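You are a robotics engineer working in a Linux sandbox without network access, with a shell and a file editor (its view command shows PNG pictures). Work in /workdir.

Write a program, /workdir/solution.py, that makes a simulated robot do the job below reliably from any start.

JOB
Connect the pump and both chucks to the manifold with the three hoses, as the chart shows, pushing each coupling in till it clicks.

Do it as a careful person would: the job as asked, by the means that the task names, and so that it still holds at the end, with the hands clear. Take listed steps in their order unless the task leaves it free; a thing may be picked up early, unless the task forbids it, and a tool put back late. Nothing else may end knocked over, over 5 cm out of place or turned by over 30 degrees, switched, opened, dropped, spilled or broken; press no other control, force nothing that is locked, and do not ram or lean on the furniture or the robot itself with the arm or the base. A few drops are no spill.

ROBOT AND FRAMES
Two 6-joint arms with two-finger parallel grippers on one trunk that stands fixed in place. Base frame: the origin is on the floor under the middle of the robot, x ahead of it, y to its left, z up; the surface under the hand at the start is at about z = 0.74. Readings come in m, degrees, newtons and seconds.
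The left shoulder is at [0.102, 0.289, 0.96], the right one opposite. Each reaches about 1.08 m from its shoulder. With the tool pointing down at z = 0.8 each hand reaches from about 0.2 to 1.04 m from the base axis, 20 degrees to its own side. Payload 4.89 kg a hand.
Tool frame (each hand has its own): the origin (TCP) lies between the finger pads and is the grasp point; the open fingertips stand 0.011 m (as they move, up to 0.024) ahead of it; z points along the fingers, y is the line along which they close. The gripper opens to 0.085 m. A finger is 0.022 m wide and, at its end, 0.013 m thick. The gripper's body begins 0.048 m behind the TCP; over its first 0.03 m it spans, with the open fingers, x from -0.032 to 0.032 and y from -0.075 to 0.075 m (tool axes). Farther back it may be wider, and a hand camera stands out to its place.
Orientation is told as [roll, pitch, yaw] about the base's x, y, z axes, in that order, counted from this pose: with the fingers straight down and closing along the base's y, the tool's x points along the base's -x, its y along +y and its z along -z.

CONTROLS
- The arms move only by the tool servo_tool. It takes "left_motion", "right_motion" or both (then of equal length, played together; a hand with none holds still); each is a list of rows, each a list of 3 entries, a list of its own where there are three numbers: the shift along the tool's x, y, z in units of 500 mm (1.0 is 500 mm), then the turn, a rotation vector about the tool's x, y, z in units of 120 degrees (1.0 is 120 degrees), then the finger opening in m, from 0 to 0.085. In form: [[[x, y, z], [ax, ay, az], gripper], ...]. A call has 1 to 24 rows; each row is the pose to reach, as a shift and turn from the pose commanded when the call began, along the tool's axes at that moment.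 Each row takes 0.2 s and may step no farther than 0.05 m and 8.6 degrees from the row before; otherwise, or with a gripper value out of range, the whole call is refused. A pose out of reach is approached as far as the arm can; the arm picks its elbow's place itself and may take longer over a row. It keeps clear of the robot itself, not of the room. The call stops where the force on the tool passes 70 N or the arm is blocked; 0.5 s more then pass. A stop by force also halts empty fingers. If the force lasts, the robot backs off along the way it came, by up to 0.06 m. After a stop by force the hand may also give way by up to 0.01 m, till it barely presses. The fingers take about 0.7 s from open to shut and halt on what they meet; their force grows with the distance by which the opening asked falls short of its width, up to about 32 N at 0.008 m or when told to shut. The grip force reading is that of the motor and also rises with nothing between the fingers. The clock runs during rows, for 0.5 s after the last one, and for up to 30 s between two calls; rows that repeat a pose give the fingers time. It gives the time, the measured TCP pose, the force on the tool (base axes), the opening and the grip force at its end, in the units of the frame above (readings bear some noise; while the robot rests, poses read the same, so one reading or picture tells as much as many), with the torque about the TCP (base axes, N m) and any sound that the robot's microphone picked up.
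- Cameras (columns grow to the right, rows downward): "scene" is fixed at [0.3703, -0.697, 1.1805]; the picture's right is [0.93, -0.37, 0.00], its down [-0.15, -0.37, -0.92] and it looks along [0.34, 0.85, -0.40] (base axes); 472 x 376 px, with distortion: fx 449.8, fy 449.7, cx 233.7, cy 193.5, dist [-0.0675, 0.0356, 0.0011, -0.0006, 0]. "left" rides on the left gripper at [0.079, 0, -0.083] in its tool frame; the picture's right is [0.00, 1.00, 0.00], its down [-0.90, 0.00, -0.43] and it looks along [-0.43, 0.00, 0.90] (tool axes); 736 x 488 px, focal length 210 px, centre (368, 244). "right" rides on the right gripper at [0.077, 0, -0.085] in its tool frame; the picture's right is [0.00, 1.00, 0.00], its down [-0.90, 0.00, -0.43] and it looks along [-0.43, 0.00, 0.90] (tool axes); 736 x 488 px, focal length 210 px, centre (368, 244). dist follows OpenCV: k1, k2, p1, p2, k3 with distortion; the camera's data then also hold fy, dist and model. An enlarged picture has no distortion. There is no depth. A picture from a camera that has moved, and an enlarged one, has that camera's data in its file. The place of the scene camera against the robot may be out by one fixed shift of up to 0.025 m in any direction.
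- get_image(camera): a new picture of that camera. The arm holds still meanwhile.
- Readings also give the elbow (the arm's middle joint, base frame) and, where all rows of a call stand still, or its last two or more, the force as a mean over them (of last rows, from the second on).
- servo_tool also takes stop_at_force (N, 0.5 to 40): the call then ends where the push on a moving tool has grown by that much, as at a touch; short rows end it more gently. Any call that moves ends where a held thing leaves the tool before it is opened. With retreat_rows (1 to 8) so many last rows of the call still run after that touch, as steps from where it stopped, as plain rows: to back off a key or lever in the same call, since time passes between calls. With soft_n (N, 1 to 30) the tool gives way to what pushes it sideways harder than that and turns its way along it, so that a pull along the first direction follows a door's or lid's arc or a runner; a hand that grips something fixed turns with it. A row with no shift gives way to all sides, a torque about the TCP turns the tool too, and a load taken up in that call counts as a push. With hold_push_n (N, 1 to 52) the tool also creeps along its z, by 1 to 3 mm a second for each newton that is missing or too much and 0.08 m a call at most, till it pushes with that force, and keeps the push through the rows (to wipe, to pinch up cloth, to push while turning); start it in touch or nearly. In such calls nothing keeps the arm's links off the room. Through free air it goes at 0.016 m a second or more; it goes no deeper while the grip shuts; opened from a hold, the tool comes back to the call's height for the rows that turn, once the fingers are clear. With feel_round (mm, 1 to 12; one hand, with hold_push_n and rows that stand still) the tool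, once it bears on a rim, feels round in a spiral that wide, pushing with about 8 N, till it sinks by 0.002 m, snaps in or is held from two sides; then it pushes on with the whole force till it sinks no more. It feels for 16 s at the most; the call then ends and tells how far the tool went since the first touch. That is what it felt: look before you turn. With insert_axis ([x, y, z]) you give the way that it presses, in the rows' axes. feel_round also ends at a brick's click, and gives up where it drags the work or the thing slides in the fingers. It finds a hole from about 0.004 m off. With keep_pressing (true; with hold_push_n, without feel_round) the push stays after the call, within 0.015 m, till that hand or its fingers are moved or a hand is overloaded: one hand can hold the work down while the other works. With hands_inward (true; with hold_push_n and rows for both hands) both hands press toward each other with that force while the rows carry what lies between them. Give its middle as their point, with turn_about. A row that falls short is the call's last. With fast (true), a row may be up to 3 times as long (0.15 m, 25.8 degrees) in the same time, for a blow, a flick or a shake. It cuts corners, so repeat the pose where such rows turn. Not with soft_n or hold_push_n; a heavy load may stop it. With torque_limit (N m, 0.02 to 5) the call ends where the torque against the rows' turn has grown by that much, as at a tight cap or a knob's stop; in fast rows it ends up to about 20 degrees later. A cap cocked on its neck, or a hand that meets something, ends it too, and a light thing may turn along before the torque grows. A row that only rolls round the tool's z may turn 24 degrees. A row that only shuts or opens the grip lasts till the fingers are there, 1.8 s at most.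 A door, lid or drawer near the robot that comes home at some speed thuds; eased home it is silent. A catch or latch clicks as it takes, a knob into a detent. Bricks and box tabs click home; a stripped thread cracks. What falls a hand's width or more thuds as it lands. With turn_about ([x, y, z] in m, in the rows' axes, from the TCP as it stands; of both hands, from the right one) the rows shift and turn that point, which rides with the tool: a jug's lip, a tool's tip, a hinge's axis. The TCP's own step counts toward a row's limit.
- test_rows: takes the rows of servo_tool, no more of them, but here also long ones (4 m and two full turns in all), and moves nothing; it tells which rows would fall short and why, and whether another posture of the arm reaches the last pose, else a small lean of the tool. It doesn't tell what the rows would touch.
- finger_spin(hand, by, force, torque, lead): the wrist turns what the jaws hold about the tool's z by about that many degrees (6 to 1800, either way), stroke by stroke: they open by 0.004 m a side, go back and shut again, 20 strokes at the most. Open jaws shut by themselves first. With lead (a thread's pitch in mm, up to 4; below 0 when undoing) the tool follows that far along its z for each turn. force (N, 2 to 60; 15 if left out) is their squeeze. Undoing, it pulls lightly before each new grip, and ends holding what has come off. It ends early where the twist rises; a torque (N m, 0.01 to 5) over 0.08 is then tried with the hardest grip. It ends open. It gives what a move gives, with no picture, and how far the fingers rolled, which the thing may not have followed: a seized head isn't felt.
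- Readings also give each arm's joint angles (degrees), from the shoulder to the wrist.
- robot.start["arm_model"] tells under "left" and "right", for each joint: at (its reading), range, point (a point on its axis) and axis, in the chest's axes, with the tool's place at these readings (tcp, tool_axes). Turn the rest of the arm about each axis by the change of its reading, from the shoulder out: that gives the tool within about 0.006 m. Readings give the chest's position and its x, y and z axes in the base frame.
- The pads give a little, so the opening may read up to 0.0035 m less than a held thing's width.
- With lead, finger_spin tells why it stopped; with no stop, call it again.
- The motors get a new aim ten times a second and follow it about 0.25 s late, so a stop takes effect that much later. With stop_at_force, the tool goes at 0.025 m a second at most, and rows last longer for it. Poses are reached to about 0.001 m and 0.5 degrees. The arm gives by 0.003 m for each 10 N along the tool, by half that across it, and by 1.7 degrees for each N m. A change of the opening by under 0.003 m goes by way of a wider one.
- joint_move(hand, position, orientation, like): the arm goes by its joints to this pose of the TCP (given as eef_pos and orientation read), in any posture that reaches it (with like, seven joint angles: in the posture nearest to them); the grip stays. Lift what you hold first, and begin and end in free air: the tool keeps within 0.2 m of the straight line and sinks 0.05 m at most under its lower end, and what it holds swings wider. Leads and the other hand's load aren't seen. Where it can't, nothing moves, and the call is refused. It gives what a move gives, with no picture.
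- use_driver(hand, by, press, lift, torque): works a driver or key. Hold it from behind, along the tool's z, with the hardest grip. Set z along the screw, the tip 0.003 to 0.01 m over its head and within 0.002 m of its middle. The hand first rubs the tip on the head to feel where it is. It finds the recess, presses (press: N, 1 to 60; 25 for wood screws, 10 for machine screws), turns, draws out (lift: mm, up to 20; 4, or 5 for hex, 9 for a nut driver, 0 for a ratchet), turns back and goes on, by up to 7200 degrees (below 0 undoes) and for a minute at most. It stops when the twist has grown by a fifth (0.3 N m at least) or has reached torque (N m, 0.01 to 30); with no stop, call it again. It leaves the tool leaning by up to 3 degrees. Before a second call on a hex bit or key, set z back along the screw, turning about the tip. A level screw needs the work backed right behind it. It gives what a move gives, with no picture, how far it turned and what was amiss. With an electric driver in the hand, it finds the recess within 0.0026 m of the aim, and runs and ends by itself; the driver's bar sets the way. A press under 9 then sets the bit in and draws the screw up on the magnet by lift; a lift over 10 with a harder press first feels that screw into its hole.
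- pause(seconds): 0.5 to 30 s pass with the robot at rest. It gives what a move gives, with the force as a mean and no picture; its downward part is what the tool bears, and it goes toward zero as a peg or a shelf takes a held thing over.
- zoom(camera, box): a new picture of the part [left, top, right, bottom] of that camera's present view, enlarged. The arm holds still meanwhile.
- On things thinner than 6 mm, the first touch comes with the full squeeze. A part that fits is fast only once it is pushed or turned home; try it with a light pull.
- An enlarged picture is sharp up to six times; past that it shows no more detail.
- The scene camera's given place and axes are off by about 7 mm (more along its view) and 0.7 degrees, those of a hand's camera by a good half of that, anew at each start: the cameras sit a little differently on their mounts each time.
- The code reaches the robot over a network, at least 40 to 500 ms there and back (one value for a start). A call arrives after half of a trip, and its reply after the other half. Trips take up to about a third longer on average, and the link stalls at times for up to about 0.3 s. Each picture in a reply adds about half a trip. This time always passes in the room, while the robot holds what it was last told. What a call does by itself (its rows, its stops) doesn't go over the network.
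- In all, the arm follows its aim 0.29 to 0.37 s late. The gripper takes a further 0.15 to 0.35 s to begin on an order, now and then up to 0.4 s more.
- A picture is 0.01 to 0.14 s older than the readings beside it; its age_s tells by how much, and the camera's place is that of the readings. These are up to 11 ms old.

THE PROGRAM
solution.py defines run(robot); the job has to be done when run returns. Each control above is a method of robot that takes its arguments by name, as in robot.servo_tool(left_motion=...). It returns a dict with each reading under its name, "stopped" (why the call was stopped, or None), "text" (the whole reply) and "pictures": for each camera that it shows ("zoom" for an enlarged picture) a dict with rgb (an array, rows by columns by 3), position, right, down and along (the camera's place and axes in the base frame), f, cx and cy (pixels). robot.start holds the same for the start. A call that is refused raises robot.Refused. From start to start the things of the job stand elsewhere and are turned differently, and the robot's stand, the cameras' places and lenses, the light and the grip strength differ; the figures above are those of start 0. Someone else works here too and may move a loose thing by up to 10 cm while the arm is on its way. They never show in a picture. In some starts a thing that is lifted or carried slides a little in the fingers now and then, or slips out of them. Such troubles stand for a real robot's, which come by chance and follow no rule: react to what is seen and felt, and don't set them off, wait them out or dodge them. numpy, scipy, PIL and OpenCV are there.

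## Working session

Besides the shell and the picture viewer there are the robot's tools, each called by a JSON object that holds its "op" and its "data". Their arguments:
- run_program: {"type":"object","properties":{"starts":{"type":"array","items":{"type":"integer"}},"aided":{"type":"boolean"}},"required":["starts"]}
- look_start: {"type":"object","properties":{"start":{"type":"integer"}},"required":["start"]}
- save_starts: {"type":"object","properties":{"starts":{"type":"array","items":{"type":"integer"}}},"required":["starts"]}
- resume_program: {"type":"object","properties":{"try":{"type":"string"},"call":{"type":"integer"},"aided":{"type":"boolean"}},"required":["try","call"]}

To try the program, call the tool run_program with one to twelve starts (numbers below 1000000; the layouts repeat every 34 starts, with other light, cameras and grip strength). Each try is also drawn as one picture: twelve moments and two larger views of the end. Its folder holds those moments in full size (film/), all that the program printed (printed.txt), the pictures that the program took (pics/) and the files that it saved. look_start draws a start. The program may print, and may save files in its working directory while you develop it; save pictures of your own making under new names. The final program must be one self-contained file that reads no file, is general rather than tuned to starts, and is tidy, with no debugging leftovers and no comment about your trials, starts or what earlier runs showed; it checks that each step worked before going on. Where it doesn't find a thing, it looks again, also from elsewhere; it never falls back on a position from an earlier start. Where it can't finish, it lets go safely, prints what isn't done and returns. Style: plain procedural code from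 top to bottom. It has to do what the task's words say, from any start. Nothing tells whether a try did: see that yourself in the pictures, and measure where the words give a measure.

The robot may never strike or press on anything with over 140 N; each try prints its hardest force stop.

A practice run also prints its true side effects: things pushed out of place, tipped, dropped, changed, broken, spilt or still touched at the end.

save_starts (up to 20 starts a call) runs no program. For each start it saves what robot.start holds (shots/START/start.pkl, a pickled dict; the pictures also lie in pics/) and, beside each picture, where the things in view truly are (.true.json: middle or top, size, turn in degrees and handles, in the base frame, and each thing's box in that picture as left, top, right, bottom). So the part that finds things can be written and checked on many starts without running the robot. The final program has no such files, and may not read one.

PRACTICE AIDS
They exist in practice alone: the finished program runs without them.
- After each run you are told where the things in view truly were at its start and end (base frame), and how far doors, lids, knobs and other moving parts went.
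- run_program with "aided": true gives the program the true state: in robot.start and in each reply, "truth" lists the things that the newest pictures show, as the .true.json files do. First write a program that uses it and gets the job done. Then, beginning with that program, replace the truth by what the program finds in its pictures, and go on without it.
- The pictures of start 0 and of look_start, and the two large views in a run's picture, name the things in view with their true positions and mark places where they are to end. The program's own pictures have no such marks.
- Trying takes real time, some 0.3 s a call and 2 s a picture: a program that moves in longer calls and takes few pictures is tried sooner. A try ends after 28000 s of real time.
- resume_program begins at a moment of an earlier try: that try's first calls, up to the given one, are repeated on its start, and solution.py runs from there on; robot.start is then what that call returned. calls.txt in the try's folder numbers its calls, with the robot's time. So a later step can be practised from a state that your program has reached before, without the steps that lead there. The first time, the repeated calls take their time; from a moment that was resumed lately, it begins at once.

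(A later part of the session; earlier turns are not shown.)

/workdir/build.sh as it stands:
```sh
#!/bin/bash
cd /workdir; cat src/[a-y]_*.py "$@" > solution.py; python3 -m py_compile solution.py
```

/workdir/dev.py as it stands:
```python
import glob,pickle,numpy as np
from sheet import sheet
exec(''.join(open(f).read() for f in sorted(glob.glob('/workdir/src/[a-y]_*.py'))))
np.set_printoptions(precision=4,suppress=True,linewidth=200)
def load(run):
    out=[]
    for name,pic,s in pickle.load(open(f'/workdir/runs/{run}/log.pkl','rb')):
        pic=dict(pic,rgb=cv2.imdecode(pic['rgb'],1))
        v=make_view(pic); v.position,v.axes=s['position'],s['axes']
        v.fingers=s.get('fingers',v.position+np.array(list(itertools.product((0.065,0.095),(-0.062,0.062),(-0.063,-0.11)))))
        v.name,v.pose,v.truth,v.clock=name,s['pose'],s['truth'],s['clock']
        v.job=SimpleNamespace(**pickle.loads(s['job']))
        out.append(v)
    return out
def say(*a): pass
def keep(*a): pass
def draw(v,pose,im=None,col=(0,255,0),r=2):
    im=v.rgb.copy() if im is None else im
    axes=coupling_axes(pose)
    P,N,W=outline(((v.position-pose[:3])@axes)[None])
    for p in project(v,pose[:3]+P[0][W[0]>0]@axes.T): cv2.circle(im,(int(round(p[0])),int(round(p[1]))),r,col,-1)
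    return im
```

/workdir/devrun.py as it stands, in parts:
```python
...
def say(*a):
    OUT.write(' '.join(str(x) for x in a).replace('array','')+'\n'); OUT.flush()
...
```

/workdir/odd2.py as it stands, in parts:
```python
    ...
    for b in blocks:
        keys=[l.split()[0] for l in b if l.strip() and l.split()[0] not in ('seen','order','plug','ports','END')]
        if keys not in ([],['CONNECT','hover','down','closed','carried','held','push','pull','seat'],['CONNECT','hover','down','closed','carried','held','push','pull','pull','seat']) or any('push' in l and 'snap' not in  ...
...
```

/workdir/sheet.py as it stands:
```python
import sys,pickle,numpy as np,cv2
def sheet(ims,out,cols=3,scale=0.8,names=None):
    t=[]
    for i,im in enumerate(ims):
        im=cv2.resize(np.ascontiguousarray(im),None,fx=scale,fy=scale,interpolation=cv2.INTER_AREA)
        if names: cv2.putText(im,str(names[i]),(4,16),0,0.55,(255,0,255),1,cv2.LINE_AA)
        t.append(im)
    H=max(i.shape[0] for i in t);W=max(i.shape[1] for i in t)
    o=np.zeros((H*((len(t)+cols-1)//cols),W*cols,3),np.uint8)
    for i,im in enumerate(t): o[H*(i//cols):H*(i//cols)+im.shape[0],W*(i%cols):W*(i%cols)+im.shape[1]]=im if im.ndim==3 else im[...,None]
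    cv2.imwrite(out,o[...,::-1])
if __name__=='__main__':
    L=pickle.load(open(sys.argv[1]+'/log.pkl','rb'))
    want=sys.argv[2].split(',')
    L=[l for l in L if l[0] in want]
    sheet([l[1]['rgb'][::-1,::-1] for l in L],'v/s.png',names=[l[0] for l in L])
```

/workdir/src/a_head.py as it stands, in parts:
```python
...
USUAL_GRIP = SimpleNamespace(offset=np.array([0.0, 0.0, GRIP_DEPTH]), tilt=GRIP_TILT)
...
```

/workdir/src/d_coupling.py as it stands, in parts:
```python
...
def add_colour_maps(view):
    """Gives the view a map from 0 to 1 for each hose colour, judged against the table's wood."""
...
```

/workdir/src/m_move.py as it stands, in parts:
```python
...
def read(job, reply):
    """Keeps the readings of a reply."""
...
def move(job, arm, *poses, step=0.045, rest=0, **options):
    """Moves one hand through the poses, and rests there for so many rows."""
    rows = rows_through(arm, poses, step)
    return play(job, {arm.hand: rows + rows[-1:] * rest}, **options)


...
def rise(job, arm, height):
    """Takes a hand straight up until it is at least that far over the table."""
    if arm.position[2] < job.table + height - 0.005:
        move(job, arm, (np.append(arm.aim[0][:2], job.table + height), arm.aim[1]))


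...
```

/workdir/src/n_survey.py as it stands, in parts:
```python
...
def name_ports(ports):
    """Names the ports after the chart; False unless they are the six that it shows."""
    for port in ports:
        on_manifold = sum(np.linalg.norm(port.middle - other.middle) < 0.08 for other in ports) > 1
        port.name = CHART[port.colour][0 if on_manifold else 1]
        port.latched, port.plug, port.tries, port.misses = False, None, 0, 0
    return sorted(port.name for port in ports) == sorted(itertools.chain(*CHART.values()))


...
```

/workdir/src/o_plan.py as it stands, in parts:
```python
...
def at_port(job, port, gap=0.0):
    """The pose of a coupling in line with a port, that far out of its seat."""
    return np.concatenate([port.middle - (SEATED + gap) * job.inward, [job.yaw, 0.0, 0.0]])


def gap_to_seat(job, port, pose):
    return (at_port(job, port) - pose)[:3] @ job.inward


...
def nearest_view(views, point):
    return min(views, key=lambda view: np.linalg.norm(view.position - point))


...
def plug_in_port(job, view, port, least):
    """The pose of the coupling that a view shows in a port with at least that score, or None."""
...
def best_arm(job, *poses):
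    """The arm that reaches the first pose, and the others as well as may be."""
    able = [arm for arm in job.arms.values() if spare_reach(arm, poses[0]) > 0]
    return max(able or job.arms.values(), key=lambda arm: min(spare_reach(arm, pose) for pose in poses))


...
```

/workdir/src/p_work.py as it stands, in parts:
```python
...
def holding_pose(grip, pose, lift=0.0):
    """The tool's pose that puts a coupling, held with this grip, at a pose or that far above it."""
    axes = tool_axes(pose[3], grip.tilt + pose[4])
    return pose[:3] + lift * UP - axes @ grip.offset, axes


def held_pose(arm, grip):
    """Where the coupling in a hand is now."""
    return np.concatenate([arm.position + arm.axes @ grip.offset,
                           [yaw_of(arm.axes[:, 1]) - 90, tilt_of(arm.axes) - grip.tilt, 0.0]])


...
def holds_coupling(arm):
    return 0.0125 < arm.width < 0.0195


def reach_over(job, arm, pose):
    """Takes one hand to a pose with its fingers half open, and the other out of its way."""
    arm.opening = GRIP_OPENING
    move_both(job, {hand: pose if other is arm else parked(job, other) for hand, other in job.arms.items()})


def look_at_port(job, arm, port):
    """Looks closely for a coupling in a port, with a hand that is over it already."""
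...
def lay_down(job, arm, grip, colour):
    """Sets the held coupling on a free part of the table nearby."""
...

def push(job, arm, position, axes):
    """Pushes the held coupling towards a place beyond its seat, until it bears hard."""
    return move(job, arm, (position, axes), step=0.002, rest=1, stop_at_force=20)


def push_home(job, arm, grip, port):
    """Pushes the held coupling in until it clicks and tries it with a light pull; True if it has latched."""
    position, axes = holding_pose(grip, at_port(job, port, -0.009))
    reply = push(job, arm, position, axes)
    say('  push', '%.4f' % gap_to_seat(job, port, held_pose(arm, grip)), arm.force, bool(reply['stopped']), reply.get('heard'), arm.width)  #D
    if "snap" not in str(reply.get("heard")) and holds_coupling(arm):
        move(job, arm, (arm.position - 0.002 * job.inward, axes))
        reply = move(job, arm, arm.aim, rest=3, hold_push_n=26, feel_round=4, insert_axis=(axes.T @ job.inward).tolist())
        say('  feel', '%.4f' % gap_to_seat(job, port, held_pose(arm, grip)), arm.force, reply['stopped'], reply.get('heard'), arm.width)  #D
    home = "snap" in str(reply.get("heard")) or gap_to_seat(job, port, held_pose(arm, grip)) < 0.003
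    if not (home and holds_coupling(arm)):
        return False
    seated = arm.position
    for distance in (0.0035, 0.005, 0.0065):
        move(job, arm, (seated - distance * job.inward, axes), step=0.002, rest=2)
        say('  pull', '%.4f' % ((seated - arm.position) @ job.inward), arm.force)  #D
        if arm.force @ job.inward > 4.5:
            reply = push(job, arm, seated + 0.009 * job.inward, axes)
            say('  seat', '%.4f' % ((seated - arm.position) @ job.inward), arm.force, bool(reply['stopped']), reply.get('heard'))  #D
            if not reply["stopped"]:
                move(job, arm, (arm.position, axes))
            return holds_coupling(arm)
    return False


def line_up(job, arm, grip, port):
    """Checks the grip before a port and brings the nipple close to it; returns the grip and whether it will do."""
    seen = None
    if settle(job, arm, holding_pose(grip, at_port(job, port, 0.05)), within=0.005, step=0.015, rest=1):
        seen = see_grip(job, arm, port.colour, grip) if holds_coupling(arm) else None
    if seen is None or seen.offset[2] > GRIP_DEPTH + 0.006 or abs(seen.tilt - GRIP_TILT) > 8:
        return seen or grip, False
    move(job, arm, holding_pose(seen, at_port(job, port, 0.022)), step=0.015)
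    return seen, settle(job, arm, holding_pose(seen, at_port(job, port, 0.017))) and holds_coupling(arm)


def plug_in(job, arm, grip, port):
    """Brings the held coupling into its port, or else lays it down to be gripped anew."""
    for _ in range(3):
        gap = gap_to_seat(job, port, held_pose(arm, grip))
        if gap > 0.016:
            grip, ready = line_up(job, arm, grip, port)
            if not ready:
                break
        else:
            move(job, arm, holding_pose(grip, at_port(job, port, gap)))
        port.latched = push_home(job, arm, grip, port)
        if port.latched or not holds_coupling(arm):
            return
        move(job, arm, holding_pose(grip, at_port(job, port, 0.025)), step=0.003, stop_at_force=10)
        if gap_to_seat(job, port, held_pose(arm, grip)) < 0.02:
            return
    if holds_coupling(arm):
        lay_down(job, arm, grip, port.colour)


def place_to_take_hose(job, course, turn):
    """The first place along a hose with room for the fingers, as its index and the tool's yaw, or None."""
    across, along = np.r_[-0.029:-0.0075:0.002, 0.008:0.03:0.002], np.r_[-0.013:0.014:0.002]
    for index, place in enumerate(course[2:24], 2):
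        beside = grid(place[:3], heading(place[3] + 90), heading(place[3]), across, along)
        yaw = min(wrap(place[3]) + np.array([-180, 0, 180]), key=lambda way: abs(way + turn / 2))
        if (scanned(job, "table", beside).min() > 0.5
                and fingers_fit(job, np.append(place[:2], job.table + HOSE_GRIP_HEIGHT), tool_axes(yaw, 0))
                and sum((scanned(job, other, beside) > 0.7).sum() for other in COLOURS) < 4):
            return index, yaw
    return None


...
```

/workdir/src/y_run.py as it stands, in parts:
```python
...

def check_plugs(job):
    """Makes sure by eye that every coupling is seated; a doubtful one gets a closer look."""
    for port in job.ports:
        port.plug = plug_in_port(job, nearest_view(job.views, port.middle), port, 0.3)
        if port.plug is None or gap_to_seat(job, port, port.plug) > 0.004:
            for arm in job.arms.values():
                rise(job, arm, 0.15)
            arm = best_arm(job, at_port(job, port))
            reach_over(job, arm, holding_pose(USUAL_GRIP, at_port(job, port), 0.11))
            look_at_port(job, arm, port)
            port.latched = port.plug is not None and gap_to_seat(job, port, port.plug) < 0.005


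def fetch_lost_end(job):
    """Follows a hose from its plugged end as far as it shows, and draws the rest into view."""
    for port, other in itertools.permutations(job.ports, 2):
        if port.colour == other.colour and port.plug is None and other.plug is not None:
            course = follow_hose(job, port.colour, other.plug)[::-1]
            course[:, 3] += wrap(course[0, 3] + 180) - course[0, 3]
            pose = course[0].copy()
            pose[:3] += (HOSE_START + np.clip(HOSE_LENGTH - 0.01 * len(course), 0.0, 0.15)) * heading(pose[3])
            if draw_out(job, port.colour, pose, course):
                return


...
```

```bash
cd /workdir && for s in 6 12; do echo == $s; grep '^CASE\|^ in\|^ out\|^lost\|Trace' runs/018_start$s/out.txt; grep -o 'TRUE.*' runs/018_start$s/out.txt | tr -d '\n' | sed 's/  */ /g'; echo; done
```

```text
== 6
CASE 0 0 0 0 True
 in  12:12.0/0,-0,-0 8:8.5/-3,-0,1 6:7.5/-4,-0,-0 5:6.2/-3,-0,1 4:5.0/-5,-0,1 3:4.5/-6,-1,1 2:3.9/-9,-2,3 1:3.7/-10,-3,2 0:3.5/-11,-0,1 -1:1.4/-9,-1,1 -2:-0.3/-9,-1,1*snap -3:-1.2/-9,-2,1 -4:-1.2/-12,-1,1 -5:-1.2/-16,-2,3 -6:-1.2/-20,-3,4 -7:-1.5/-22,-3,4 -8:-1.5/-23,-3,4 -9:-1.9/-27,-4,5 -10:-1.9/-28,-4,5
 out 0:-1.8/4 1:-1.8/4 2:-1.7/7 3:-1.3/9 4:0.5/9 5:1.3/9 6:4.5/5 7:5.8/3 8:7.9/1*pop 9:7.9/0 10:9.2/0 11:10.7/0 12:11.5/-0 14:13.7/-0 16:14.9/-0 18:16.6/-0 22:21.5/-0
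CASE 0.0012 0 0 0 True
 in  10:10.5/-1,-0,-1 6:7.8/-3,-4,-1 4:5.2/-3,-4,-1 2:4.1/-6,-4,-1 0:3.0/-9,-5,-0 -2:2.2/-12,-4,-0 -4:-0.3/-9,-5,-0*snap -6:-1.8/-13,-5,2 -8:-1.9/-19,-7,4 -10:-1.9/-23,-6,4
 out 0:-1.7/7 3:0.8/9 6:5.7/3 9:10.1/-1*pop 12:12.3/0 15:15.7/0 18:18.9/0 22:22.5/0
CASE 0 0.0012 0 0 True
 in  10:11.2/-0,0,-0 6:7.5/-3,1,-2 4:6.1/-3,1,-1 2:4.2/-5,0,-2 0:3.3/-9,-1,-3 -2:2.3/-11,-1,-0 -4:-0.7/-9,0,-1*snap -6:-1.8/-10,-0,-3 -8:-1.8/-16,-2,-1 -10:-1.9/-24,-3,3
 out 0:-1.7/7 3:0.8/9 6:5.9/3 9:9.3/1*pop 12:12.7/-0 15:15.5/-0 18:17.8/0 22:22.5/0
CASE 0 -0.0012 0 0 True
 in  10:10.7/0,-0,-0 6:7.2/-3,-2,2 4:4.5/-4,-2,2 2:4.2/-5,-3,2 0:3.0/-9,-2,2 -2:2.3/-12,-3,2 -4:-0.6/-9,-2,1*snap -6:-1.8/-11,-3,2 -8:-1.9/-17,-3,4 -10:-2.0/-24,-4,5
 out 0:-1.8/6 3:0.2/9 6:5.3/4 9:9.1/-0*pop 12:12.1/-0 15:14.6/-0 18:18.3/-0 22:21.5/0
CASE 0 0 4 0 True
 in  10:10.2/0,0,-0 6:7.9/-3,-1,0 4:5.6/-3,-2,1 2:4.5/-8,-2,2 0:3.4/-11,-4,2 -2:2.4/-14,-3,4 -4:0.2/-14,-3,4 -6:-1.4/-13,-3,2*snap -8:-1.5/-21,-5,4 -10:-1.5/-25,-5,4
 out 0:-1.4/2 3:-0.4/13 6:1.7/12 9:9.5/0*pop 12:12.5/-0 15:15.6/-0 18:18.7/0 22:21.9/-0
CASE 0 0 0 4 True
 in  10:10.2/-0,-0,-0 6:7.4/-4,-0,-0 4:5.4/-5,-1,-0 2:4.7/-8,-1,2 0:3.3/-12,-1,3 -2:3.0/-14,-2,2 -4:1.5/-18,-1,4 -6:-0.5/-16,-2,4*snap -8:-1.4/-20,-3,5 -10:-1.5/-26,-2,4
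 out 0:-1.3/6 3:-1.0/15 6:0.6/19 9:9.6/2*pop 12:12.1/-0 15:15.7/0 18:18.8/-0 22:21.6/0
CASE 0 0 0 -4 True
 in  10:9.9/0,-0,-0 6:7.5/-3,-1,-1 4:4.9/-3,-1,0 2:4.5/-6,-1,-1 0:3.0/-11,-1,2 -2:1.9/-14,-3,1 -4:-0.3/-12,-3,-0*snap -6:-1.4/-14,-3,1 -8:-1.4/-21,-5,2 -10:-2.3/-25,-6,1
 out 0:-2.5/8 3:0.4/9 6:5.5/3 9:8.3/0*pop 12:12.2/-0 15:14.8/-0 18:18.0/0 22:22.0/0
CASE 0.002 0 0 0 True
 in  10:9.5/-2,-2,-1 6:5.5/-3,-4,0 4:4.6/-4,-3,1 2:3.4/-7,-4,1 0:2.0/-10,-6,2 -2:0.2/-9,-5,-0 -4:-1.8/-10,-6,-1*snap -6:-1.9/-17,-7,1 -8:-2.0/-22,-8,3 -10:-2.7/-25,-8,4
 out 0:-2.5/5 3:-0.7/9 6:3.9/3 9:8.2/0*pop 12:11.3/0 15:14.7/-0 18:17.9/-0 22:21.9/0
CASE 0 0.002 0 0 True
 in  10:10.2/-2,-1,-0 6:10.2/-15,-1,2 4:10.1/-21,-2,4 2:9.6/-26,-2,2 0:8.1/-28,-2,0 -2:6.5/-27,-0,-2 -4:5.2/-28,0,-2
 out 0:-0.2/1 3:0.1/4 6:4.1/3 9:7.4/-0 12:9.9/0 15:13.8/0 18:16.9/-0 22:21.2/-0
TRUE[-0.2 -0.6 -0.6 0.8 0. 0. ]TRUE[ 0.4 0.5 0.3 -0.2 -0.2 0. ]TRUE[-1.1 -0.5 0.5 0.2 1.1 0. ]TRUE[-0.5 -0.2 0.3 -0.1 1.1 0. ]TRUE[-0.9 0.3 0. -0. 0.9 0. ]TRUE[-0.5 0.2 0.1 0.1 1.5 0. ]TRUE[-0.3 0.1 0.5 -0.1 1. 0. ]TRUE[-1.1 -0.3 0.3 0.3 1. 0. ]TRUE[-1.7 0.1 0.3 0.3 3.1 0. ]TRUE[-1.6 -0.2 1.4 0.2 0.7 0. ]
== 12
CASE 0 0 0 0 True
 in  12:11.7/-0,0,-0 8:9.4/-3,1,-0 6:6.8/-3,2,1 5:6.6/-4,2,1 4:5.6/-6,1,1 3:5.4/-6,0,1 2:4.8/-9,2,1 1:4.2/-10,2,1 0:2.6/-9,2,1 -1:2.6/-9,2,1 -2:1.1/-9,2,1*snap -3:-0.0/-9,2,1 -4:-0.2/-10,2,2 -5:-0.2/-14,1,3 -6:-0.3/-17,0,3 -7:-0.3/-21,2,4 -8:-0.3/-25,1,4 -9:-0.3/-28,-0,5 -10:-0.5/-32,1,5
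 out 0:-0.3/-1 1:-0.1/3 2:-0.0/6 3:0.1/9 4:0.3/9 5:1.5/9 6:3.0/9 7:5.7/5 8:6.8/3 9:8.0/3 10:9.8/0*pop 11:10.6/0 12:11.7/0 14:14.1/0 16:16.0/0 18:18.1/0 22:21.8/0
CASE 0.0012 0 0 0 True
 in  10:10.4/-1,-1,-2 6:7.4/-3,-1,-2 4:5.8/-5,-1,0 2:4.4/-9,-1,1 0:3.7/-12,-2,1 -2:0.9/-9,-3,1*snap -4:-0.3/-13,-2,1 -6:-0.3/-20,-4,3 -8:-0.3/-28,-3,6 -10:-0.4/-32,-2,5
 out 0:-0.2/-1 3:-0.2/6 6:3.0/9 9:7.2/3 12:11.3/-0*pop 15:15.0/-0 18:17.2/0 22:21.5/-0
CASE 0 0.0012 0 0 True
 in  10:10.5/-2,2,-2 6:7.2/-3,1,-3 4:5.7/-6,2,-1 2:4.6/-9,0,-1 0:3.8/-11,1,-0 -2:0.7/-9,1,-1*snap -4:-0.3/-11,1,-0 -6:-0.3/-18,0,1 -8:-0.3/-25,1,2 -10:-0.4/-31,-1,3
 out 0:-0.3/-1 3:-0.1/8 6:2.2/9 9:7.7/3 12:11.6/-0*pop 15:14.9/-0 18:18.0/0 22:21.1/0
CASE 0 -0.0012 0 0 True
 in  10:9.7/-2,2,2 6:6.6/-3,2,1 4:5.2/-6,0,3 2:4.5/-9,2,3 0:2.6/-10,1,3 -2:0.9/-9,1,3*snap -4:-0.4/-13,1,4 -6:-0.4/-21,-1,6 -8:-0.5/-25,1,6 -10:-0.4/-33,1,8
 out 0:-0.4/-1 3:-0.2/8 6:2.3/9 9:7.2/3 12:11.0/1*pop 15:14.7/0 18:18.0/0 22:21.7/0
CASE 0 0 4 0 True
 in  10:10.2/-1,2,-1 6:7.6/-5,2,-0 4:6.3/-7,3,-0 2:5.1/-11,3,-0 0:4.3/-15,3,1 -2:2.4/-17,4,1 -4:0.4/-15,3,2*snap -6:0.2/-20,2,1 -8:0.1/-25,3,2 -10:-0.1/-31,2,3
 out 0:-0.1/-1 3:0.3/8 6:0.9/14 9:6.3/11 12:11.6/-0*pop 15:13.9/-0 18:17.0/0 22:20.6/-0
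CASE 0 0 0 4 True
 in  10:10.3/-1,3,-1 6:7.5/-5,2,-1 4:6.2/-7,3,-0 2:4.8/-12,2,2 0:4.3/-14,1,3 -2:3.6/-17,3,3 -4:0.4/-15,2,3*snap -6:0.0/-17,1,3 -8:0.0/-24,1,4 -10:-0.0/-30,1,5
 out 0:0.2/-1 3:0.2/9 6:1.2/17 9:5.9/15 12:12.2/0*pop 15:15.6/-0 18:18.1/0 22:21.7/0
CASE 0 0 0 -4 True
 in  10:10.2/-2,2,-2 6:7.0/-4,2,-2 4:6.0/-7,1,-1 2:5.2/-10,0,-1 0:4.3/-15,1,1 -2:3.3/-17,0,1 -4:0.4/-15,1,0*snap -6:0.2/-18,0,1 -8:0.2/-28,0,3 -10:0.1/-32,-1,3
 out 0:0.1/-0 3:0.2/9 6:2.6/12 9:7.5/5 12:11.8/0*pop 15:14.3/0 18:18.1/0 22:22.1/0
CASE 0.002 0 0 0 True
 in  10:10.0/-2,-3,0 6:6.7/-3,-3,1 4:5.5/-6,-5,1 2:4.5/-9,-4,2 0:3.5/-12,-4,2 -2:0.8/-9,-4,1*snap -4:-0.2/-12,-5,2 -6:-0.4/-19,-6,4 -8:-0.3/-26,-5,5 -10:-0.3/-33,-5,6
 out 0:-0.2/1 3:-0.1/7 6:2.6/9 9:7.8/3 12:11.8/-0*pop 15:14.2/-0 18:17.8/-0 22:21.0/-0
CASE 0 0.002 0 0 True
 in  10:11.0/-2,2,-2 6:7.0/-3,3,-4 4:5.8/-5,4,-4 2:5.1/-7,3,-3 0:4.2/-10,2,-2 -2:0.7/-9,3,-3*snap -4:-0.0/-11,2,-3 -6:-0.1/-19,2,1 -8:-0.1/-25,1,2 -10:-0.1/-30,2,2
 out 0:-0.1/3 3:0.3/9 6:3.1/9 9:8.7/1 12:12.1/-0*pop 15:15.4/0 18:17.5/-0 22:21.9/0
TRUE[-0.4 0.4 -1.3 0.3 0. 0. ]TRUE[-0.8 -0.1 -0.5 0. 0.9 0. ]TRUE[-0.8 -0.2 -0.4 -0.2 0.8 0. ]TRUE[-1. -0.3 -1.1 0.2 0.8 0. ]TRUE[-1.2 0.4 -0.9 0.4 1. 0. ]TRUE[-1. -0.2 -1.1 -0.2 1. 0. ]TRUE[-0.4 -0. -1.1 -0.2 1. 0. ]TRUE[-0.6 0. -0.9 -0.5 0.9 0. ]TRUE[-0.5 0.2 -0.8 -0.2 1. 0. ]TRUE[-0.1 0.4 -0.5 -0. 0.9 0. ]
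```

```bash
cd /workdir && cat > t13.py <<'E'
from dev import *
import glob,collections
from multiprocessing import Pool
def one(d):
    out=[]
    try: L=load(d.split('/')[1])
    except Exception: return out
    if not L or not L[-1].truth: return out
    S=[v for v in L if v.name=='scan'][-2:]
    job=S[-1].job
    def true_gap(v,p):
        for t in v.truth or []:
            if t['name']==p.colour+' coupling' and abs(t['centre'][1]-p.middle[1])<0.005 and t['centre'][2]>0.765:
                face=min((0.821,0.856,0.891),key=lambda f:abs(f-p.middle[0])); return 1000*(face-0.0083-t['centre'][0])
    for v in S: add_colour_maps(v)
    for p in job.ports:
        v=nearest_view(S,p.middle); g=true_gap(v,p)
        pose=plug_in_port(job,v,p,0.3)
        if g is not None: out.append(('scan',p.name,g,None if pose is None else 1000*gap_to_seat(job,p,pose),d))
    for v in L:
        if v.name=='port' and v.pose is not None:
            p=min(job.ports,key=lambda p:np.linalg.norm(p.middle-v.pose[:3])); g=true_gap(v,p)
            if g is not None: out.append(('port',p.name,g,1000*gap_to_seat(job,p,v.pose),d))
    return out
R=sum(Pool(6).map(one,sorted(d for r in ('009','010','011','012','013','015','016') for d in glob.glob(f'runs/{r}_*'))),[])
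for kind in ('scan','port'):
    for name in ('pump','manifold PUMP','manifold A','manifold B','chuck A','chuck B'):
        r=[x for x in R if x[0]==kind and x[1]==name]
        e=np.array([x[3]-x[2] for x in r if x[3] is not None])
        if len(e): print(kind,name,len(r),'none',len(r)-len(e),'err mean %.1f sd %.1f min %.1f max %.1f'%(e.mean(),e.std(),e.min(),e.max()))
print([(x[1],round(x[2],1),round(x[3],1)) for x in R if x[0]=='port'])
E
python3 t13.py; grep -h '^  plug' runs/014_*/out.txt | sed 's/[][]/ /g' | awk '{n=$2; i=4; if($3!="True"&&$3!="False"){n=$2$3;i=5}; printf "%s %.1f\n", n, -1000*$(i+2)}' | sort | awk '{a[$1]=a[$1]" "$2} END{for(k in a) print k,a[k]}'
```

```text
scan pump 31 none 0 err mean -2.5 sd 1.7 min -5.5 max 0.8
scan manifold PUMP 31 none 0 err mean -0.9 sd 1.3 min -3.4 max 1.7
scan manifold A 31 none 0 err mean -0.9 sd 0.6 min -2.4 max 0.6
scan manifold B 31 none 0 err mean -0.5 sd 0.6 min -2.0 max 1.0
scan chuck A 31 none 0 err mean -1.1 sd 0.4 min -1.8 max -0.2
scan chuck B 31 none 0 err mean -1.0 sd 0.6 min -2.3 max 0.4
port pump 2 none 0 err mean 0.9 sd 0.2 min 0.7 max 1.1
port manifold A 2 none 0 err mean 0.2 sd 0.5 min -0.2 max 0.7
port chuck B 5 none 0 err mean 0.3 sd 0.6 min -0.4 max 1.3
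[('chuck B', 3.7, np.float64(5.0)), ('chuck B', 3.7, np.float64(4.5)), ('pump', 5.7, np.float64(6.4)), ('chuck B', 5.7, np.float64(5.3)), ('pump', 5.7, np.float64(6.8)), ('chuck B', 5.7, np.float64(5.8)), ('manifold A', 6.7, np.float64(7.4)), ('manifold A', 6.7, np.float64(6.5)), ('chuck B', 4.7, np.float64(4.6))]
pump  -2.5 -2.7 -2.8 -2.9 -2.9 -3.0 -3.0 -3.1 -3.1 -3.3 -3.4 -3.4
chuckA  -0.7 -0.9 -1.2 -1.3 -1.3 -1.4 -1.5 -1.6 -1.7 -1.7 -1.9 -2.0
chuckB  -0.8 -1.1 -1.5 -1.5 -1.6 -1.6 -1.6 -1.6 -1.7 -1.9 -1.9 -1.9
manifoldPUMP  -1.5 -1.5 -1.5 -1.6 -1.7 -1.7 -1.9 -2.1 -2.1 -2.1 -2.5 -2.5
manifoldA  -0.7 -0.8 -0.9 -1.1 -1.2 -1.3 -1.3 -1.3 -1.5 -1.7 -2.0 -2.3
manifoldB  -0.6 -0.7 -0.8 -0.9 -1.0 -1.0 -1.2 -1.4 -1.6 -1.6 -1.6 -1.8
```

```bash
cd /workdir && python3 - <<'E'
p='src/p_work.py'; s=open(p).read()
a=s.index('def push_home'); b=s.index('def line_up')
s=s[:a]+'''def push_home(job, arm, grip, port):
    """Pushes the held coupling in, feeling for the hole if it meets the rim; True if it has clicked home."""
    position, axes = holding_pose(grip, at_port(job, port, -0.009))
    reply = push(job, arm, position, axes)
    say('  push', '%.4f' % held_gap(job, arm, grip, port), arm.force, bool(reply['stopped']), reply.get('heard'), arm.width)  #D
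    if not clicks(reply) and holds_coupling(arm) and held_gap(job, arm, grip, port) > 0.0065:
        move(job, arm, (arm.position - 0.002 * job.inward, axes))
        reply = move(job, arm, arm.aim, rest=3, hold_push_n=26, feel_round=4, insert_axis=(axes.T @ job.inward).tolist())
        say('  feel', '%.4f' % held_gap(job, arm, grip, port), arm.force, reply['stopped'], reply.get('heard'), arm.width)  #D
    port.clicked = clicks(reply) or (port.clicked and held_gap(job, arm, grip, port) < 0.002)
    return port.clicked and holds_coupling(arm)


def bears_pull(job, arm):
    """Tries the held coupling with a light pull and presses it to its seat again; True if it held."""
    seated, axes = arm.position, arm.aim[1]
    for distance in (0.0035, 0.005, 0.0065):
        move(job, arm, (seated - distance * job.inward, axes), step=0.002, rest=2)
        say('  pull', '%.4f' % ((seated - arm.position) @ job.inward), arm.force)  #D
        if arm.force @ job.inward > 4.5:
            reply = push(job, arm, seated + 0.009 * job.inward, axes)
            say('  seat', '%.4f' % ((seated - arm.position) @ job.inward), arm.force, bool(reply['stopped']), reply.get('heard'))  #D
            if not reply["stopped"]:
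                move(job, arm, (arm.position, axes))
            return holds_coupling(arm)
    return False


'''+s[b:]
s=s.replace('''def push(job, arm, position, axes):''','''def held_gap(job, arm, grip, port):
    return gap_to_seat(job, port, held_pose(arm, grip))


def clicks(reply):
    return "snap" in str(reply.get("heard"))


def push(job, arm, position, axes):''')
a=s.index('def plug_in('); b=s.index('def place_to_take_hose')
s=s[:a]+'''def plug_in(job, arm, grip, port):
    """Brings the held coupling into its port, or else lays it down to be gripped anew."""
    for _ in range(3):
        gap = held_gap(job, arm, grip, port)
        if gap > 0.016:
            port.clicked = False
            grip, ready = line_up(job, arm, grip, port)
            if not ready:
                break
        else:
            move(job, arm, holding_pose(grip, at_port(job, port, gap)))
        port.latched = push_home(job, arm, grip, port) and bears_pull(job, arm)
        if port.latched or not holds_coupling(arm):
            return
        move(job, arm, holding_pose(grip, at_port(job, port, 0.025)), step=0.003, stop_at_force=20)
        say('  back', '%.4f' % held_gap(job, arm, grip, port), arm.force)  #D
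        if held_gap(job, arm, grip, port) < 0.02:
            return
    if holds_coupling(arm):
        lay_down(job, arm, grip, port.colour)


'''+s[b:]
open(p,'w').write(s)
p='src/n_survey.py'; s=open(p).read()
s=s.replace("port.latched, port.plug, port.tries, port.misses = False, None, 0, 0","port.plug, port.clicked, port.latched, port.tries, port.misses = None, False, False, 0, 0")
open(p,'w').write(s)
p='src/y_run.py'; s=open(p).read()
a=s.index('def check_plugs'); b=s.index('def fetch_lost_end')
s=s[:a]+'''def check_plugs(job):
    """Makes sure by eye, from close by or else from the last scan, that every coupling is still seated."""
    for port in job.ports:
        for arm in job.arms.values():
            rise(job, arm, 0.14)
        arm = best_arm(job, at_port(job, port))
        reach_over(job, arm, holding_pose(USUAL_GRIP, at_port(job, port), 0.11))
        look_at_port(job, arm, port)
        if port.plug is None:
            port.plug = plug_in_port(job, nearest_view(job.views, port.middle), port, 0.3)
        port.latched = port.plug is not None and gap_to_seat(job, port, port.plug) < 0.0025


'''+s[b:]
open(p,'w').write(s)
E
sed -i "s/'seen','order','plug','ports','END')\]/'seen','order','plug','ports','END')]/" odd2.py
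cat > plugs.py <<'E'
import sys,glob,re,collections
D=collections.defaultdict(list)
for f in glob.glob(f'runs/{sys.argv[1]}_*/out.txt'):
    for l in open(f):
        m=re.match(r'  plug (.*) True (\S+) (\S+) \[ *(\S+)',l)
        if m: D[m[1]].append((float(m[2]),float(m[3]),-1000*float(m[4])))
for k,v in sorted(D.items()):
    print(k,len(v),'score %.2f..%.2f'%(min(x[0] for x in v),max(x[0] for x in v)),'hose min %.2f'%min(x[1] for x in v),'gaps',' '.join('%.1f'%g for g in sorted(x[2] for x in v)))
E
./build.sh devrun.py
```

```text
(no output)
```

{"op": "run_program", "data": {"starts": [42,43,44,45,46,47,49,50,51,52,53,68], "aided": false}}

```text
start 42: the program ran to its end; ended at 303 s after 205 calls; force stops 0; side effects: none; picture: runs/019_start42/film.png
truly, at the start (base frame, m): black hose middle [0.574, 0.293, 0.745]; black coupling middle [0.718, 0.344, 0.748], turned -104.0 degrees; black coupling middle [0.675, 0.178, 0.749], turned -105.0 degrees; blue hose middle [0.665, 0.18, 0.744]; blue coupling middle [0.793, 0.263, 0.748], turned -91.0 degrees; blue coupling middle [0.791, 0.093, 0.748], turned -91.0 degrees; red hose middle [0.638, -0.179, 0.744]; red coupling middle [0.789, -0.16, 0.748], turned -117.0 degrees; red coupling middle [0.713, -0.312, 0.748], turned -117.0 degrees
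truly, at the end (base frame, m): black hose middle [0.721, 0.243, 0.756]; black coupling middle [0.848, 0.314, 0.772], turned -90.0 degrees; black coupling middle [0.848, 0.169, 0.772], turned -90.0 degrees; blue hose middle [0.724, 0.022, 0.755]; blue coupling middle [0.848, 0.114, 0.772], turned -91.0 degrees; blue coupling middle [0.848, -0.076, 0.772], turned -92.0 degrees; red hose middle [0.735, -0.081, 0.76]; red coupling middle [0.848, 0.059, 0.772], turned -90.0 degrees; red coupling middle [0.848, -0.221, 0.772], turned -91.0 degrees
All three hoses are connected.

start 43: the program ran to its end; ended at 323 s after 208 calls; force stops 0; side effects: none; picture: runs/019_start43/film.png
truly, at the start (base frame, m): black hose middle [0.658, 0.274, 0.745]; black coupling middle [0.81, 0.265, 0.748], turned -127.0 degrees; black coupling middle [0.707, 0.129, 0.749], turned -128.0 degrees; blue hose middle [0.652, 0.102, 0.744]; blue coupling middle [0.804, 0.116, 0.748], turned -118.0 degrees; blue coupling middle [0.724, -0.033, 0.748], turned -118.0 degrees; red hose middle [0.721, -0.35, 0.744]; red coupling middle [0.785, -0.211, 0.748], turned -59.0 degrees; red coupling middle [0.874, -0.356, 0.748], turned -59.0 degrees
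truly, at the end (base frame, m): black hose middle [0.756, 0.207, 0.756]; black coupling middle [0.883, 0.278, 0.772], turned -90.0 degrees; black coupling middle [0.883, 0.133, 0.772], turned -90.0 degrees; blue hose middle [0.759, -0.016, 0.755]; blue coupling middle [0.883, 0.078, 0.772], turned -90.0 degrees; blue coupling middle [0.883, -0.112, 0.772], turned -90.0 degrees; red hose middle [0.771, -0.117, 0.76]; red coupling middle [0.883, 0.023, 0.772], turned -89.0 degrees; red coupling middle [0.883, -0.256, 0.772], turned -91.0 degrees
All three hoses are connected.

start 44: the program ran to its end; ended at 262 s after 177 calls; force stops 0; side effects: none; picture: runs/019_start44/film.png
truly, at the start (base frame, m): black hose middle [0.584, 0.151, 0.746]; black coupling middle [0.663, 0.289, 0.748], turned -60.0 degrees; black coupling middle [0.728, 0.133, 0.749], turned -60.0 degrees; blue hose middle [0.642, 0.033, 0.744]; blue coupling middle [0.795, 0.027, 0.748], turned -124.0 degrees; blue coupling middle [0.695, -0.11, 0.748], turned -126.0 degrees; red hose middle [0.647, -0.238, 0.744]; red coupling middle [0.789, -0.18, 0.748], turned -102.0 degrees; red coupling middle [0.755, -0.347, 0.748], turned -102.0 degrees
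truly, at the end (base frame, m): black hose middle [0.721, 0.171, 0.756]; black coupling middle [0.848, 0.243, 0.772], turned -90.0 degrees; black coupling middle [0.848, 0.098, 0.772], turned -90.0 degrees; blue hose middle [0.724, -0.052, 0.755]; blue coupling middle [0.848, 0.043, 0.772], turned -90.0 degrees; blue coupling middle [0.848, -0.147, 0.772], turned -90.0 degrees; red hose middle [0.735, -0.152, 0.76]; red coupling middle [0.848, -0.012, 0.772], turned -89.0 degrees; red coupling middle [0.848, -0.292, 0.772], turned -90.0 degrees
All three hoses are connected.

start 45: the program ran to its end; ended at 350 s after 188 calls; force stops 0; side effects: none; picture: runs/019_start45/film.png
truly, at the start (base frame, m): black hose middle [0.571, 0.245, 0.744]; black coupling middle [0.719, 0.286, 0.748], turned -108.0 degrees; black coupling middle [0.665, 0.125, 0.748], turned -108.0 degrees; blue hose middle [0.606, -0.051, 0.744]; blue coupling middle [0.714, 0.057, 0.748], turned -79.0 degrees; blue coupling middle [0.747, -0.109, 0.748], turned -79.0 degrees; red hose middle [0.627, -0.23, 0.744]; red coupling middle [0.771, -0.181, 0.748], turned -105.0 degrees; red coupling middle [0.727, -0.345, 0.748], turned -105.0 degrees
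truly, at the end (base frame, m): black hose middle [0.686, 0.207, 0.756]; black coupling middle [0.813, 0.278, 0.772], turned -90.0 degrees; black coupling middle [0.813, 0.133, 0.772], turned -90.0 degrees; blue hose middle [0.689, -0.016, 0.755]; blue coupling middle [0.813, 0.078, 0.772], turned -90.0 degrees; blue coupling middle [0.813, -0.112, 0.772], turned -90.0 degrees; red hose middle [0.7, -0.116, 0.76]; red coupling middle [0.813, 0.023, 0.772], turned -89.0 degrees; red coupling middle [0.813, -0.257, 0.772], turned -91.0 degrees
All three hoses are connected.

start 46: the program ran to its end; ended at 316 s after 188 calls; force stops 0; side effects: none; picture: runs/019_start46/film.png
truly, at the start (base frame, m): black hose middle [0.617, 0.153, 0.744]; black coupling middle [0.692, 0.286, 0.748], turned -63.0 degrees; black coupling middle [0.768, 0.134, 0.748], turned -63.0 degrees; blue hose middle [0.624, -0.168, 0.744]; blue coupling middle [0.696, -0.034, 0.748], turned -62.0 degrees; blue coupling middle [0.775, -0.184, 0.748], turned -62.0 degrees; red hose middle [0.662, -0.436, 0.744]; red coupling middle [0.758, -0.316, 0.748], turned -72.0 degrees; red coupling middle [0.809, -0.479, 0.748], turned -72.0 degrees
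truly, at the end (base frame, m): black hose middle [0.686, 0.136, 0.756]; black coupling middle [0.813, 0.208, 0.772], turned -90.0 degrees; black coupling middle [0.813, 0.063, 0.772], turned -90.0 degrees; blue hose middle [0.689, -0.087, 0.755]; blue coupling middle [0.813, 0.008, 0.772], turned -90.0 degrees; blue coupling middle [0.813, -0.182, 0.772], turned -90.0 degrees; red hose middle [0.7, -0.187, 0.76]; red coupling middle [0.813, -0.048, 0.772], turned -89.0 degrees; red coupling middle [0.813, -0.327, 0.772], turned -90.0 degrees
All three hoses are connected.

start 47: the program ran to its end; ended at 336 s after 194 calls; force stops 0; side effects: none; picture: runs/019_start47/film.png
truly, at the start (base frame, m): black hose middle [0.719, 0.324, 0.744]; black coupling middle [0.871, 0.341, 0.748], turned -117.0 degrees; black coupling middle [0.793, 0.19, 0.748], turned -117.0 degrees; blue hose middle [0.629, -0.076, 0.744]; blue coupling middle [0.747, 0.022, 0.748], turned -84.0 degrees; blue coupling middle [0.764, -0.147, 0.748], turned -84.0 degrees; red hose middle [0.498, -0.282, 0.741]; red coupling middle [0.641, -0.229, 0.748], turned -104.0 degrees; red coupling middle [0.6, -0.394, 0.748], turned -104.0 degrees
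truly, at the end (base frame, m): black hose middle [0.686, 0.134, 0.756]; black coupling middle [0.813, 0.208, 0.772], turned -90.0 degrees; black coupling middle [0.813, 0.063, 0.772], turned -90.0 degrees; blue hose middle [0.688, -0.087, 0.755]; blue coupling middle [0.812, 0.008, 0.771], turned -90.0 degrees; blue coupling middle [0.812, -0.182, 0.772], turned -90.0 degrees; red hose middle [0.7, -0.187, 0.76]; red coupling middle [0.813, -0.048, 0.772], turned -89.0 degrees; red coupling middle [0.813, -0.327, 0.772], turned -90.0 degrees
All three hoses are connected.

start 49: the program ran to its end; ended at 289 s after 197 calls; force stops 0; side effects: none; picture: runs/019_start49/film.png
truly, at the start (base frame, m): black hose middle [0.586, 0.389, 0.744]; black coupling middle [0.728, 0.443, 0.748], turned -103.0 degrees; black coupling middle [0.69, 0.277, 0.748], turned -103.0 degrees; blue hose middle [0.593, 0.017, 0.744]; blue coupling middle [0.687, 0.137, 0.748], turned -72.0 degrees; blue coupling middle [0.74, -0.025, 0.748], turned -72.0 degrees; red hose middle [0.558, -0.226, 0.744]; red coupling middle [0.675, -0.128, 0.748], turned -84.0 degrees; red coupling middle [0.693, -0.297, 0.748], turned -84.0 degrees
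truly, at the end (base frame, m): black hose middle [0.686, 0.275, 0.756]; black coupling middle [0.813, 0.349, 0.772], turned -90.0 degrees; black coupling middle [0.813, 0.204, 0.772], turned -90.0 degrees; blue hose middle [0.688, 0.055, 0.756]; blue coupling middle [0.812, 0.149, 0.772], turned -90.0 degrees; blue coupling middle [0.813, -0.041, 0.772], turned -90.0 degrees; red hose middle [0.7, -0.045, 0.76]; red coupling middle [0.813, 0.094, 0.772], turned -90.0 degrees; red coupling middle [0.813, -0.186, 0.772], turned -90.0 degrees
All three hoses are connected.

start 50: the program ran to its end; ended at 291 s after 180 calls; force stops 0; side effects: none; picture: runs/019_start50/film.png
truly, at the start (base frame, m): black hose middle [0.64, 0.292, 0.744]; black coupling middle [0.732, 0.414, 0.748], turned -71.0 degrees; black coupling middle [0.788, 0.253, 0.748], turned -71.0 degrees; blue hose middle [0.6, 0.102, 0.744]; blue coupling middle [0.747, 0.142, 0.748], turned -109.0 degrees; blue coupling middle [0.693, -0.019, 0.748], turned -109.0 degrees; red hose middle [0.624, -0.307, 0.744]; red coupling middle [0.719, -0.188, 0.748], turned -72.0 degrees; red coupling middle [0.771, -0.35, 0.748], turned -72.0 degrees
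truly, at the end (base frame, m): black hose middle [0.721, 0.24, 0.756]; black coupling middle [0.848, 0.314, 0.772], turned -90.0 degrees; black coupling middle [0.848, 0.169, 0.772], turned -90.0 degrees; blue hose middle [0.724, 0.019, 0.755]; blue coupling middle [0.848, 0.114, 0.772], turned -90.0 degrees; blue coupling middle [0.848, -0.076, 0.772], turned -90.0 degrees; red hose middle [0.736, -0.081, 0.759]; red coupling middle [0.848, 0.059, 0.772], turned -90.0 degrees; red coupling middle [0.848, -0.221, 0.772], turned -90.0 degrees
All three hoses are connected.

start 51: the program ran to its end; ended at 303 s after 182 calls; force stops 0; side effects: none; picture: runs/019_start51/film.png
truly, at the start (base frame, m): black hose middle [0.707, 0.332, 0.744]; black coupling middle [0.859, 0.326, 0.748], turned -126.0 degrees; black coupling middle [0.759, 0.189, 0.748], turned -126.0 degrees; blue hose middle [0.619, -0.046, 0.744]; blue coupling middle [0.762, 0.008, 0.748], turned -103.0 degrees; blue coupling middle [0.723, -0.157, 0.748], turned -103.0 degrees; red hose middle [0.553, -0.371, 0.744]; red coupling middle [0.625, -0.236, 0.748], turned -62.0 degrees; red coupling middle [0.705, -0.385, 0.748], turned -62.0 degrees
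truly, at the end (base frame, m): black hose middle [0.686, 0.134, 0.756]; black coupling middle [0.813, 0.208, 0.772], turned -90.0 degrees; black coupling middle [0.813, 0.063, 0.772], turned -90.0 degrees; blue hose middle [0.689, -0.087, 0.755]; blue coupling middle [0.813, 0.008, 0.772], turned -90.0 degrees; blue coupling middle [0.813, -0.182, 0.772], turned -90.0 degrees; red hose middle [0.7, -0.187, 0.76]; red coupling middle [0.813, -0.047, 0.772], turned -90.0 degrees; red coupling middle [0.813, -0.327, 0.772], turned -90.0 degrees
All three hoses are connected.

start 52: the program ran to its end; ended at 282 s after 183 calls; force stops 0; side effects: none; picture: runs/019_start52/film.png
truly, at the start (base frame, m): black hose middle [0.587, 0.14, 0.746]; black coupling middle [0.701, 0.245, 0.748], turned -80.0 degrees; black coupling middle [0.725, 0.076, 0.749], turned -80.0 degrees; blue hose middle [0.605, 0.019, 0.744]; blue coupling middle [0.757, 0.022, 0.748], turned -122.0 degrees; blue coupling middle [0.666, -0.121, 0.748], turned -123.0 degrees; red hose middle [0.514, -0.349, 0.742]; red coupling middle [0.593, -0.218, 0.748], turned -65.0 degrees; red coupling middle [0.664, -0.372, 0.748], turned -65.0 degrees
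truly, at the end (base frame, m): black hose middle [0.686, 0.136, 0.756]; black coupling middle [0.812, 0.208, 0.772], turned -90.0 degrees; black coupling middle [0.813, 0.063, 0.772], turned -90.0 degrees; blue hose middle [0.689, -0.087, 0.755]; blue coupling middle [0.813, 0.008, 0.772], turned -90.0 degrees; blue coupling middle [0.813, -0.182, 0.772], turned -90.0 degrees; red hose middle [0.7, -0.187, 0.759]; red coupling middle [0.813, -0.047, 0.772], turned -90.0 degrees; red coupling middle [0.813, -0.327, 0.772], turned -90.0 degrees
All three hoses are connected.

start 53: the program ran to its end; ended at 305 s after 189 calls; force stops 0; side effects: none; picture: runs/019_start53/film.png
truly, at the start (base frame, m): black hose middle [0.611, 0.198, 0.744]; black coupling middle [0.693, 0.311, 0.748], turned -63.0 degrees; black coupling middle [0.771, 0.159, 0.748], turned -63.0 degrees; blue hose middle [0.566, 0.046, 0.744]; blue coupling middle [0.697, 0.124, 0.748], turned -93.0 degrees; blue coupling middle [0.688, -0.046, 0.748], turned -93.0 degrees; red hose middle [0.546, -0.239, 0.744]; red coupling middle [0.682, -0.17, 0.748], turned -97.0 degrees; red coupling middle [0.662, -0.339, 0.748], turned -97.0 degrees
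truly, at the end (base frame, m): black hose middle [0.688, 0.229, 0.756]; black coupling middle [0.813, 0.278, 0.772], turned -90.0 degrees; black coupling middle [0.813, 0.133, 0.772], turned -90.0 degrees; blue hose middle [0.689, -0.018, 0.755]; blue coupling middle [0.813, 0.078, 0.772], turned -90.0 degrees; blue coupling middle [0.813, -0.112, 0.772], turned -90.0 degrees; red hose middle [0.7, -0.116, 0.76]; red coupling middle [0.813, 0.023, 0.772], turned -90.0 degrees; red coupling middle [0.813, -0.257, 0.772], turned -90.0 degrees
All three hoses are connected.

start 68: the program ran to its end; ended at 328 s after 201 calls; force stops 0; side effects: none; picture: runs/019_start68/film.png
truly, at the start (base frame, m): black hose middle [0.668, 0.409, 0.744]; black coupling middle [0.803, 0.481, 0.748], turned -96.0 degrees; black coupling middle [0.786, 0.312, 0.748], turned -96.0 degrees; blue hose middle [0.574, 0.173, 0.744]; blue coupling middle [0.725, 0.196, 0.748], turned -115.0 degrees; blue coupling middle [0.652, 0.042, 0.748], turned -115.0 degrees; red hose middle [0.544, -0.21, 0.744]; red coupling middle [0.615, -0.075, 0.748], turned -62.0 degrees; red coupling middle [0.696, -0.225, 0.748], turned -62.0 degrees
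truly, at the end (base frame, m): black hose middle [0.686, 0.276, 0.756]; black coupling middle [0.813, 0.349, 0.772], turned -90.0 degrees; black coupling middle [0.813, 0.204, 0.772], turned -90.0 degrees; blue hose middle [0.689, 0.055, 0.755]; blue coupling middle [0.813, 0.149, 0.772], turned -90.0 degrees; blue coupling middle [0.813, -0.041, 0.772], turned -90.0 degrees; red hose middle [0.7, -0.045, 0.76]; red coupling middle [0.813, 0.094, 0.772], turned -90.0 degrees; red coupling middle [0.813, -0.186, 0.772], turned -91.0 degrees
All three hoses are connected.
```

```bash
cd /workdir && python3 odd2.py 019 | cut -c1-200; python3 plugs.py 019
```

```text
== runs/019_start42 7 goes 1 surveys END t=302.9 call=205
   manifold PUMP left  t=179.2 hover DRAW down hose drawn ["{'blue': 1.0}"]
== runs/019_start43 8 goes 1 surveys END t=323.3 call=208
   manifold PUMP left  t=139.8 hover down closed carried held LAY carried []
   manifold B right  t=197.9 hover down closed carried held LAY carried ASTRAY right_elbow: right right chest chest ASTRAY right_gripper_width: right_gripper_force: right_joint right_elbow: left right
   manifold B left  t=224.5 ASTRAY right_gripper_force: right_joint right_elbow: left right chest chest hover down closed carried held push pull seat ASTRAY right_gripper_width: right_gripper_force: r
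   chuck B right  t=256.3 ASTRAY right_gripper_width: right_gripper_force: right_joint right_elbow: left right chest chest ASTRAY right_contact_force: right_moment: right_gripper_width: right_gripper_
== runs/019_start44 6 goes 1 surveys END t=262.0 call=177
== runs/019_start45 6 goes 1 surveys END t=350.2 call=188
== runs/019_start46 7 goes 1 surveys END t=316.2 call=188
   manifold A left  t=116.0 hover down closed !!STOP carried ["{'black': 0.2}", ': the held thing left the tool']
== runs/019_start47 8 goes 1 surveys END t=336.0 call=194
   pump left  t=151.9 DRAW down hose drawn []
   manifold B right  t=206.9 hover down closed !!STOP carried [': the held thing left the tool']
== runs/019_start49 7 goes 1 surveys END t=288.6 call=197
   manifold A left  t=105.6 hover down closed !!STOP carried [': the held thing left the tool']
== runs/019_start50 6 goes 1 surveys END t=290.8 call=180
== runs/019_start51 7 goes 1 surveys END t=303.1 call=182
   pump left  t=145.3 DRAW down hose drawn []
== runs/019_start52 6 goes 1 surveys END t=281.6 call=183
== runs/019_start53 7 goes 1 surveys END t=305.3 call=189
   manifold A left  t=177.0 hover DRAW down hose drawn ["{'black': 0.8}"]
== runs/019_start68 8 goes 1 surveys END t=328.2 call=201
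   manifold A left  t=47.2 hover down closed !!STOP carried [': the held thing left the tool']
   manifold B left  t=203.7 hover down closed carried held LAY carried []
chuck A 12 score 0.81..0.85 hose min 1.00 gaps -2.8 -2.8 -2.7 -2.5 -2.5 -2.3 -2.3 -2.1 -2.1 -2.1 -2.0 -0.8
chuck B 12 score 0.82..0.85 hose min 1.00 gaps -3.0 -2.9 -2.9 -2.9 -2.7 -2.6 -2.5 -2.5 -2.5 -2.4 -2.3 -2.2
manifold A 12 score 0.75..0.84 hose min 0.92 gaps -3.6 -2.7 -2.6 -2.6 -2.5 -2.3 -2.3 -2.3 -2.2 -1.9 -1.7 -1.7
manifold B 12 score 0.80..0.83 hose min 1.00 gaps -2.8 -2.6 -2.6 -2.6 -2.6 -2.5 -2.3 -2.3 -2.3 -2.2 -1.9 -1.6
manifold PUMP 12 score 0.79..0.83 hose min 1.00 gaps -3.0 -2.9 -2.9 -2.7 -2.6 -2.5 -2.4 -2.4 -2.3 -2.3 -2.3 -1.8
pump 12 score 0.46..0.58 hose min 0.92 gaps -4.2 -4.0 -3.7 -2.9 -1.2 -0.4 -0.3 -0.1 0.6 0.8 0.9 1.1
```

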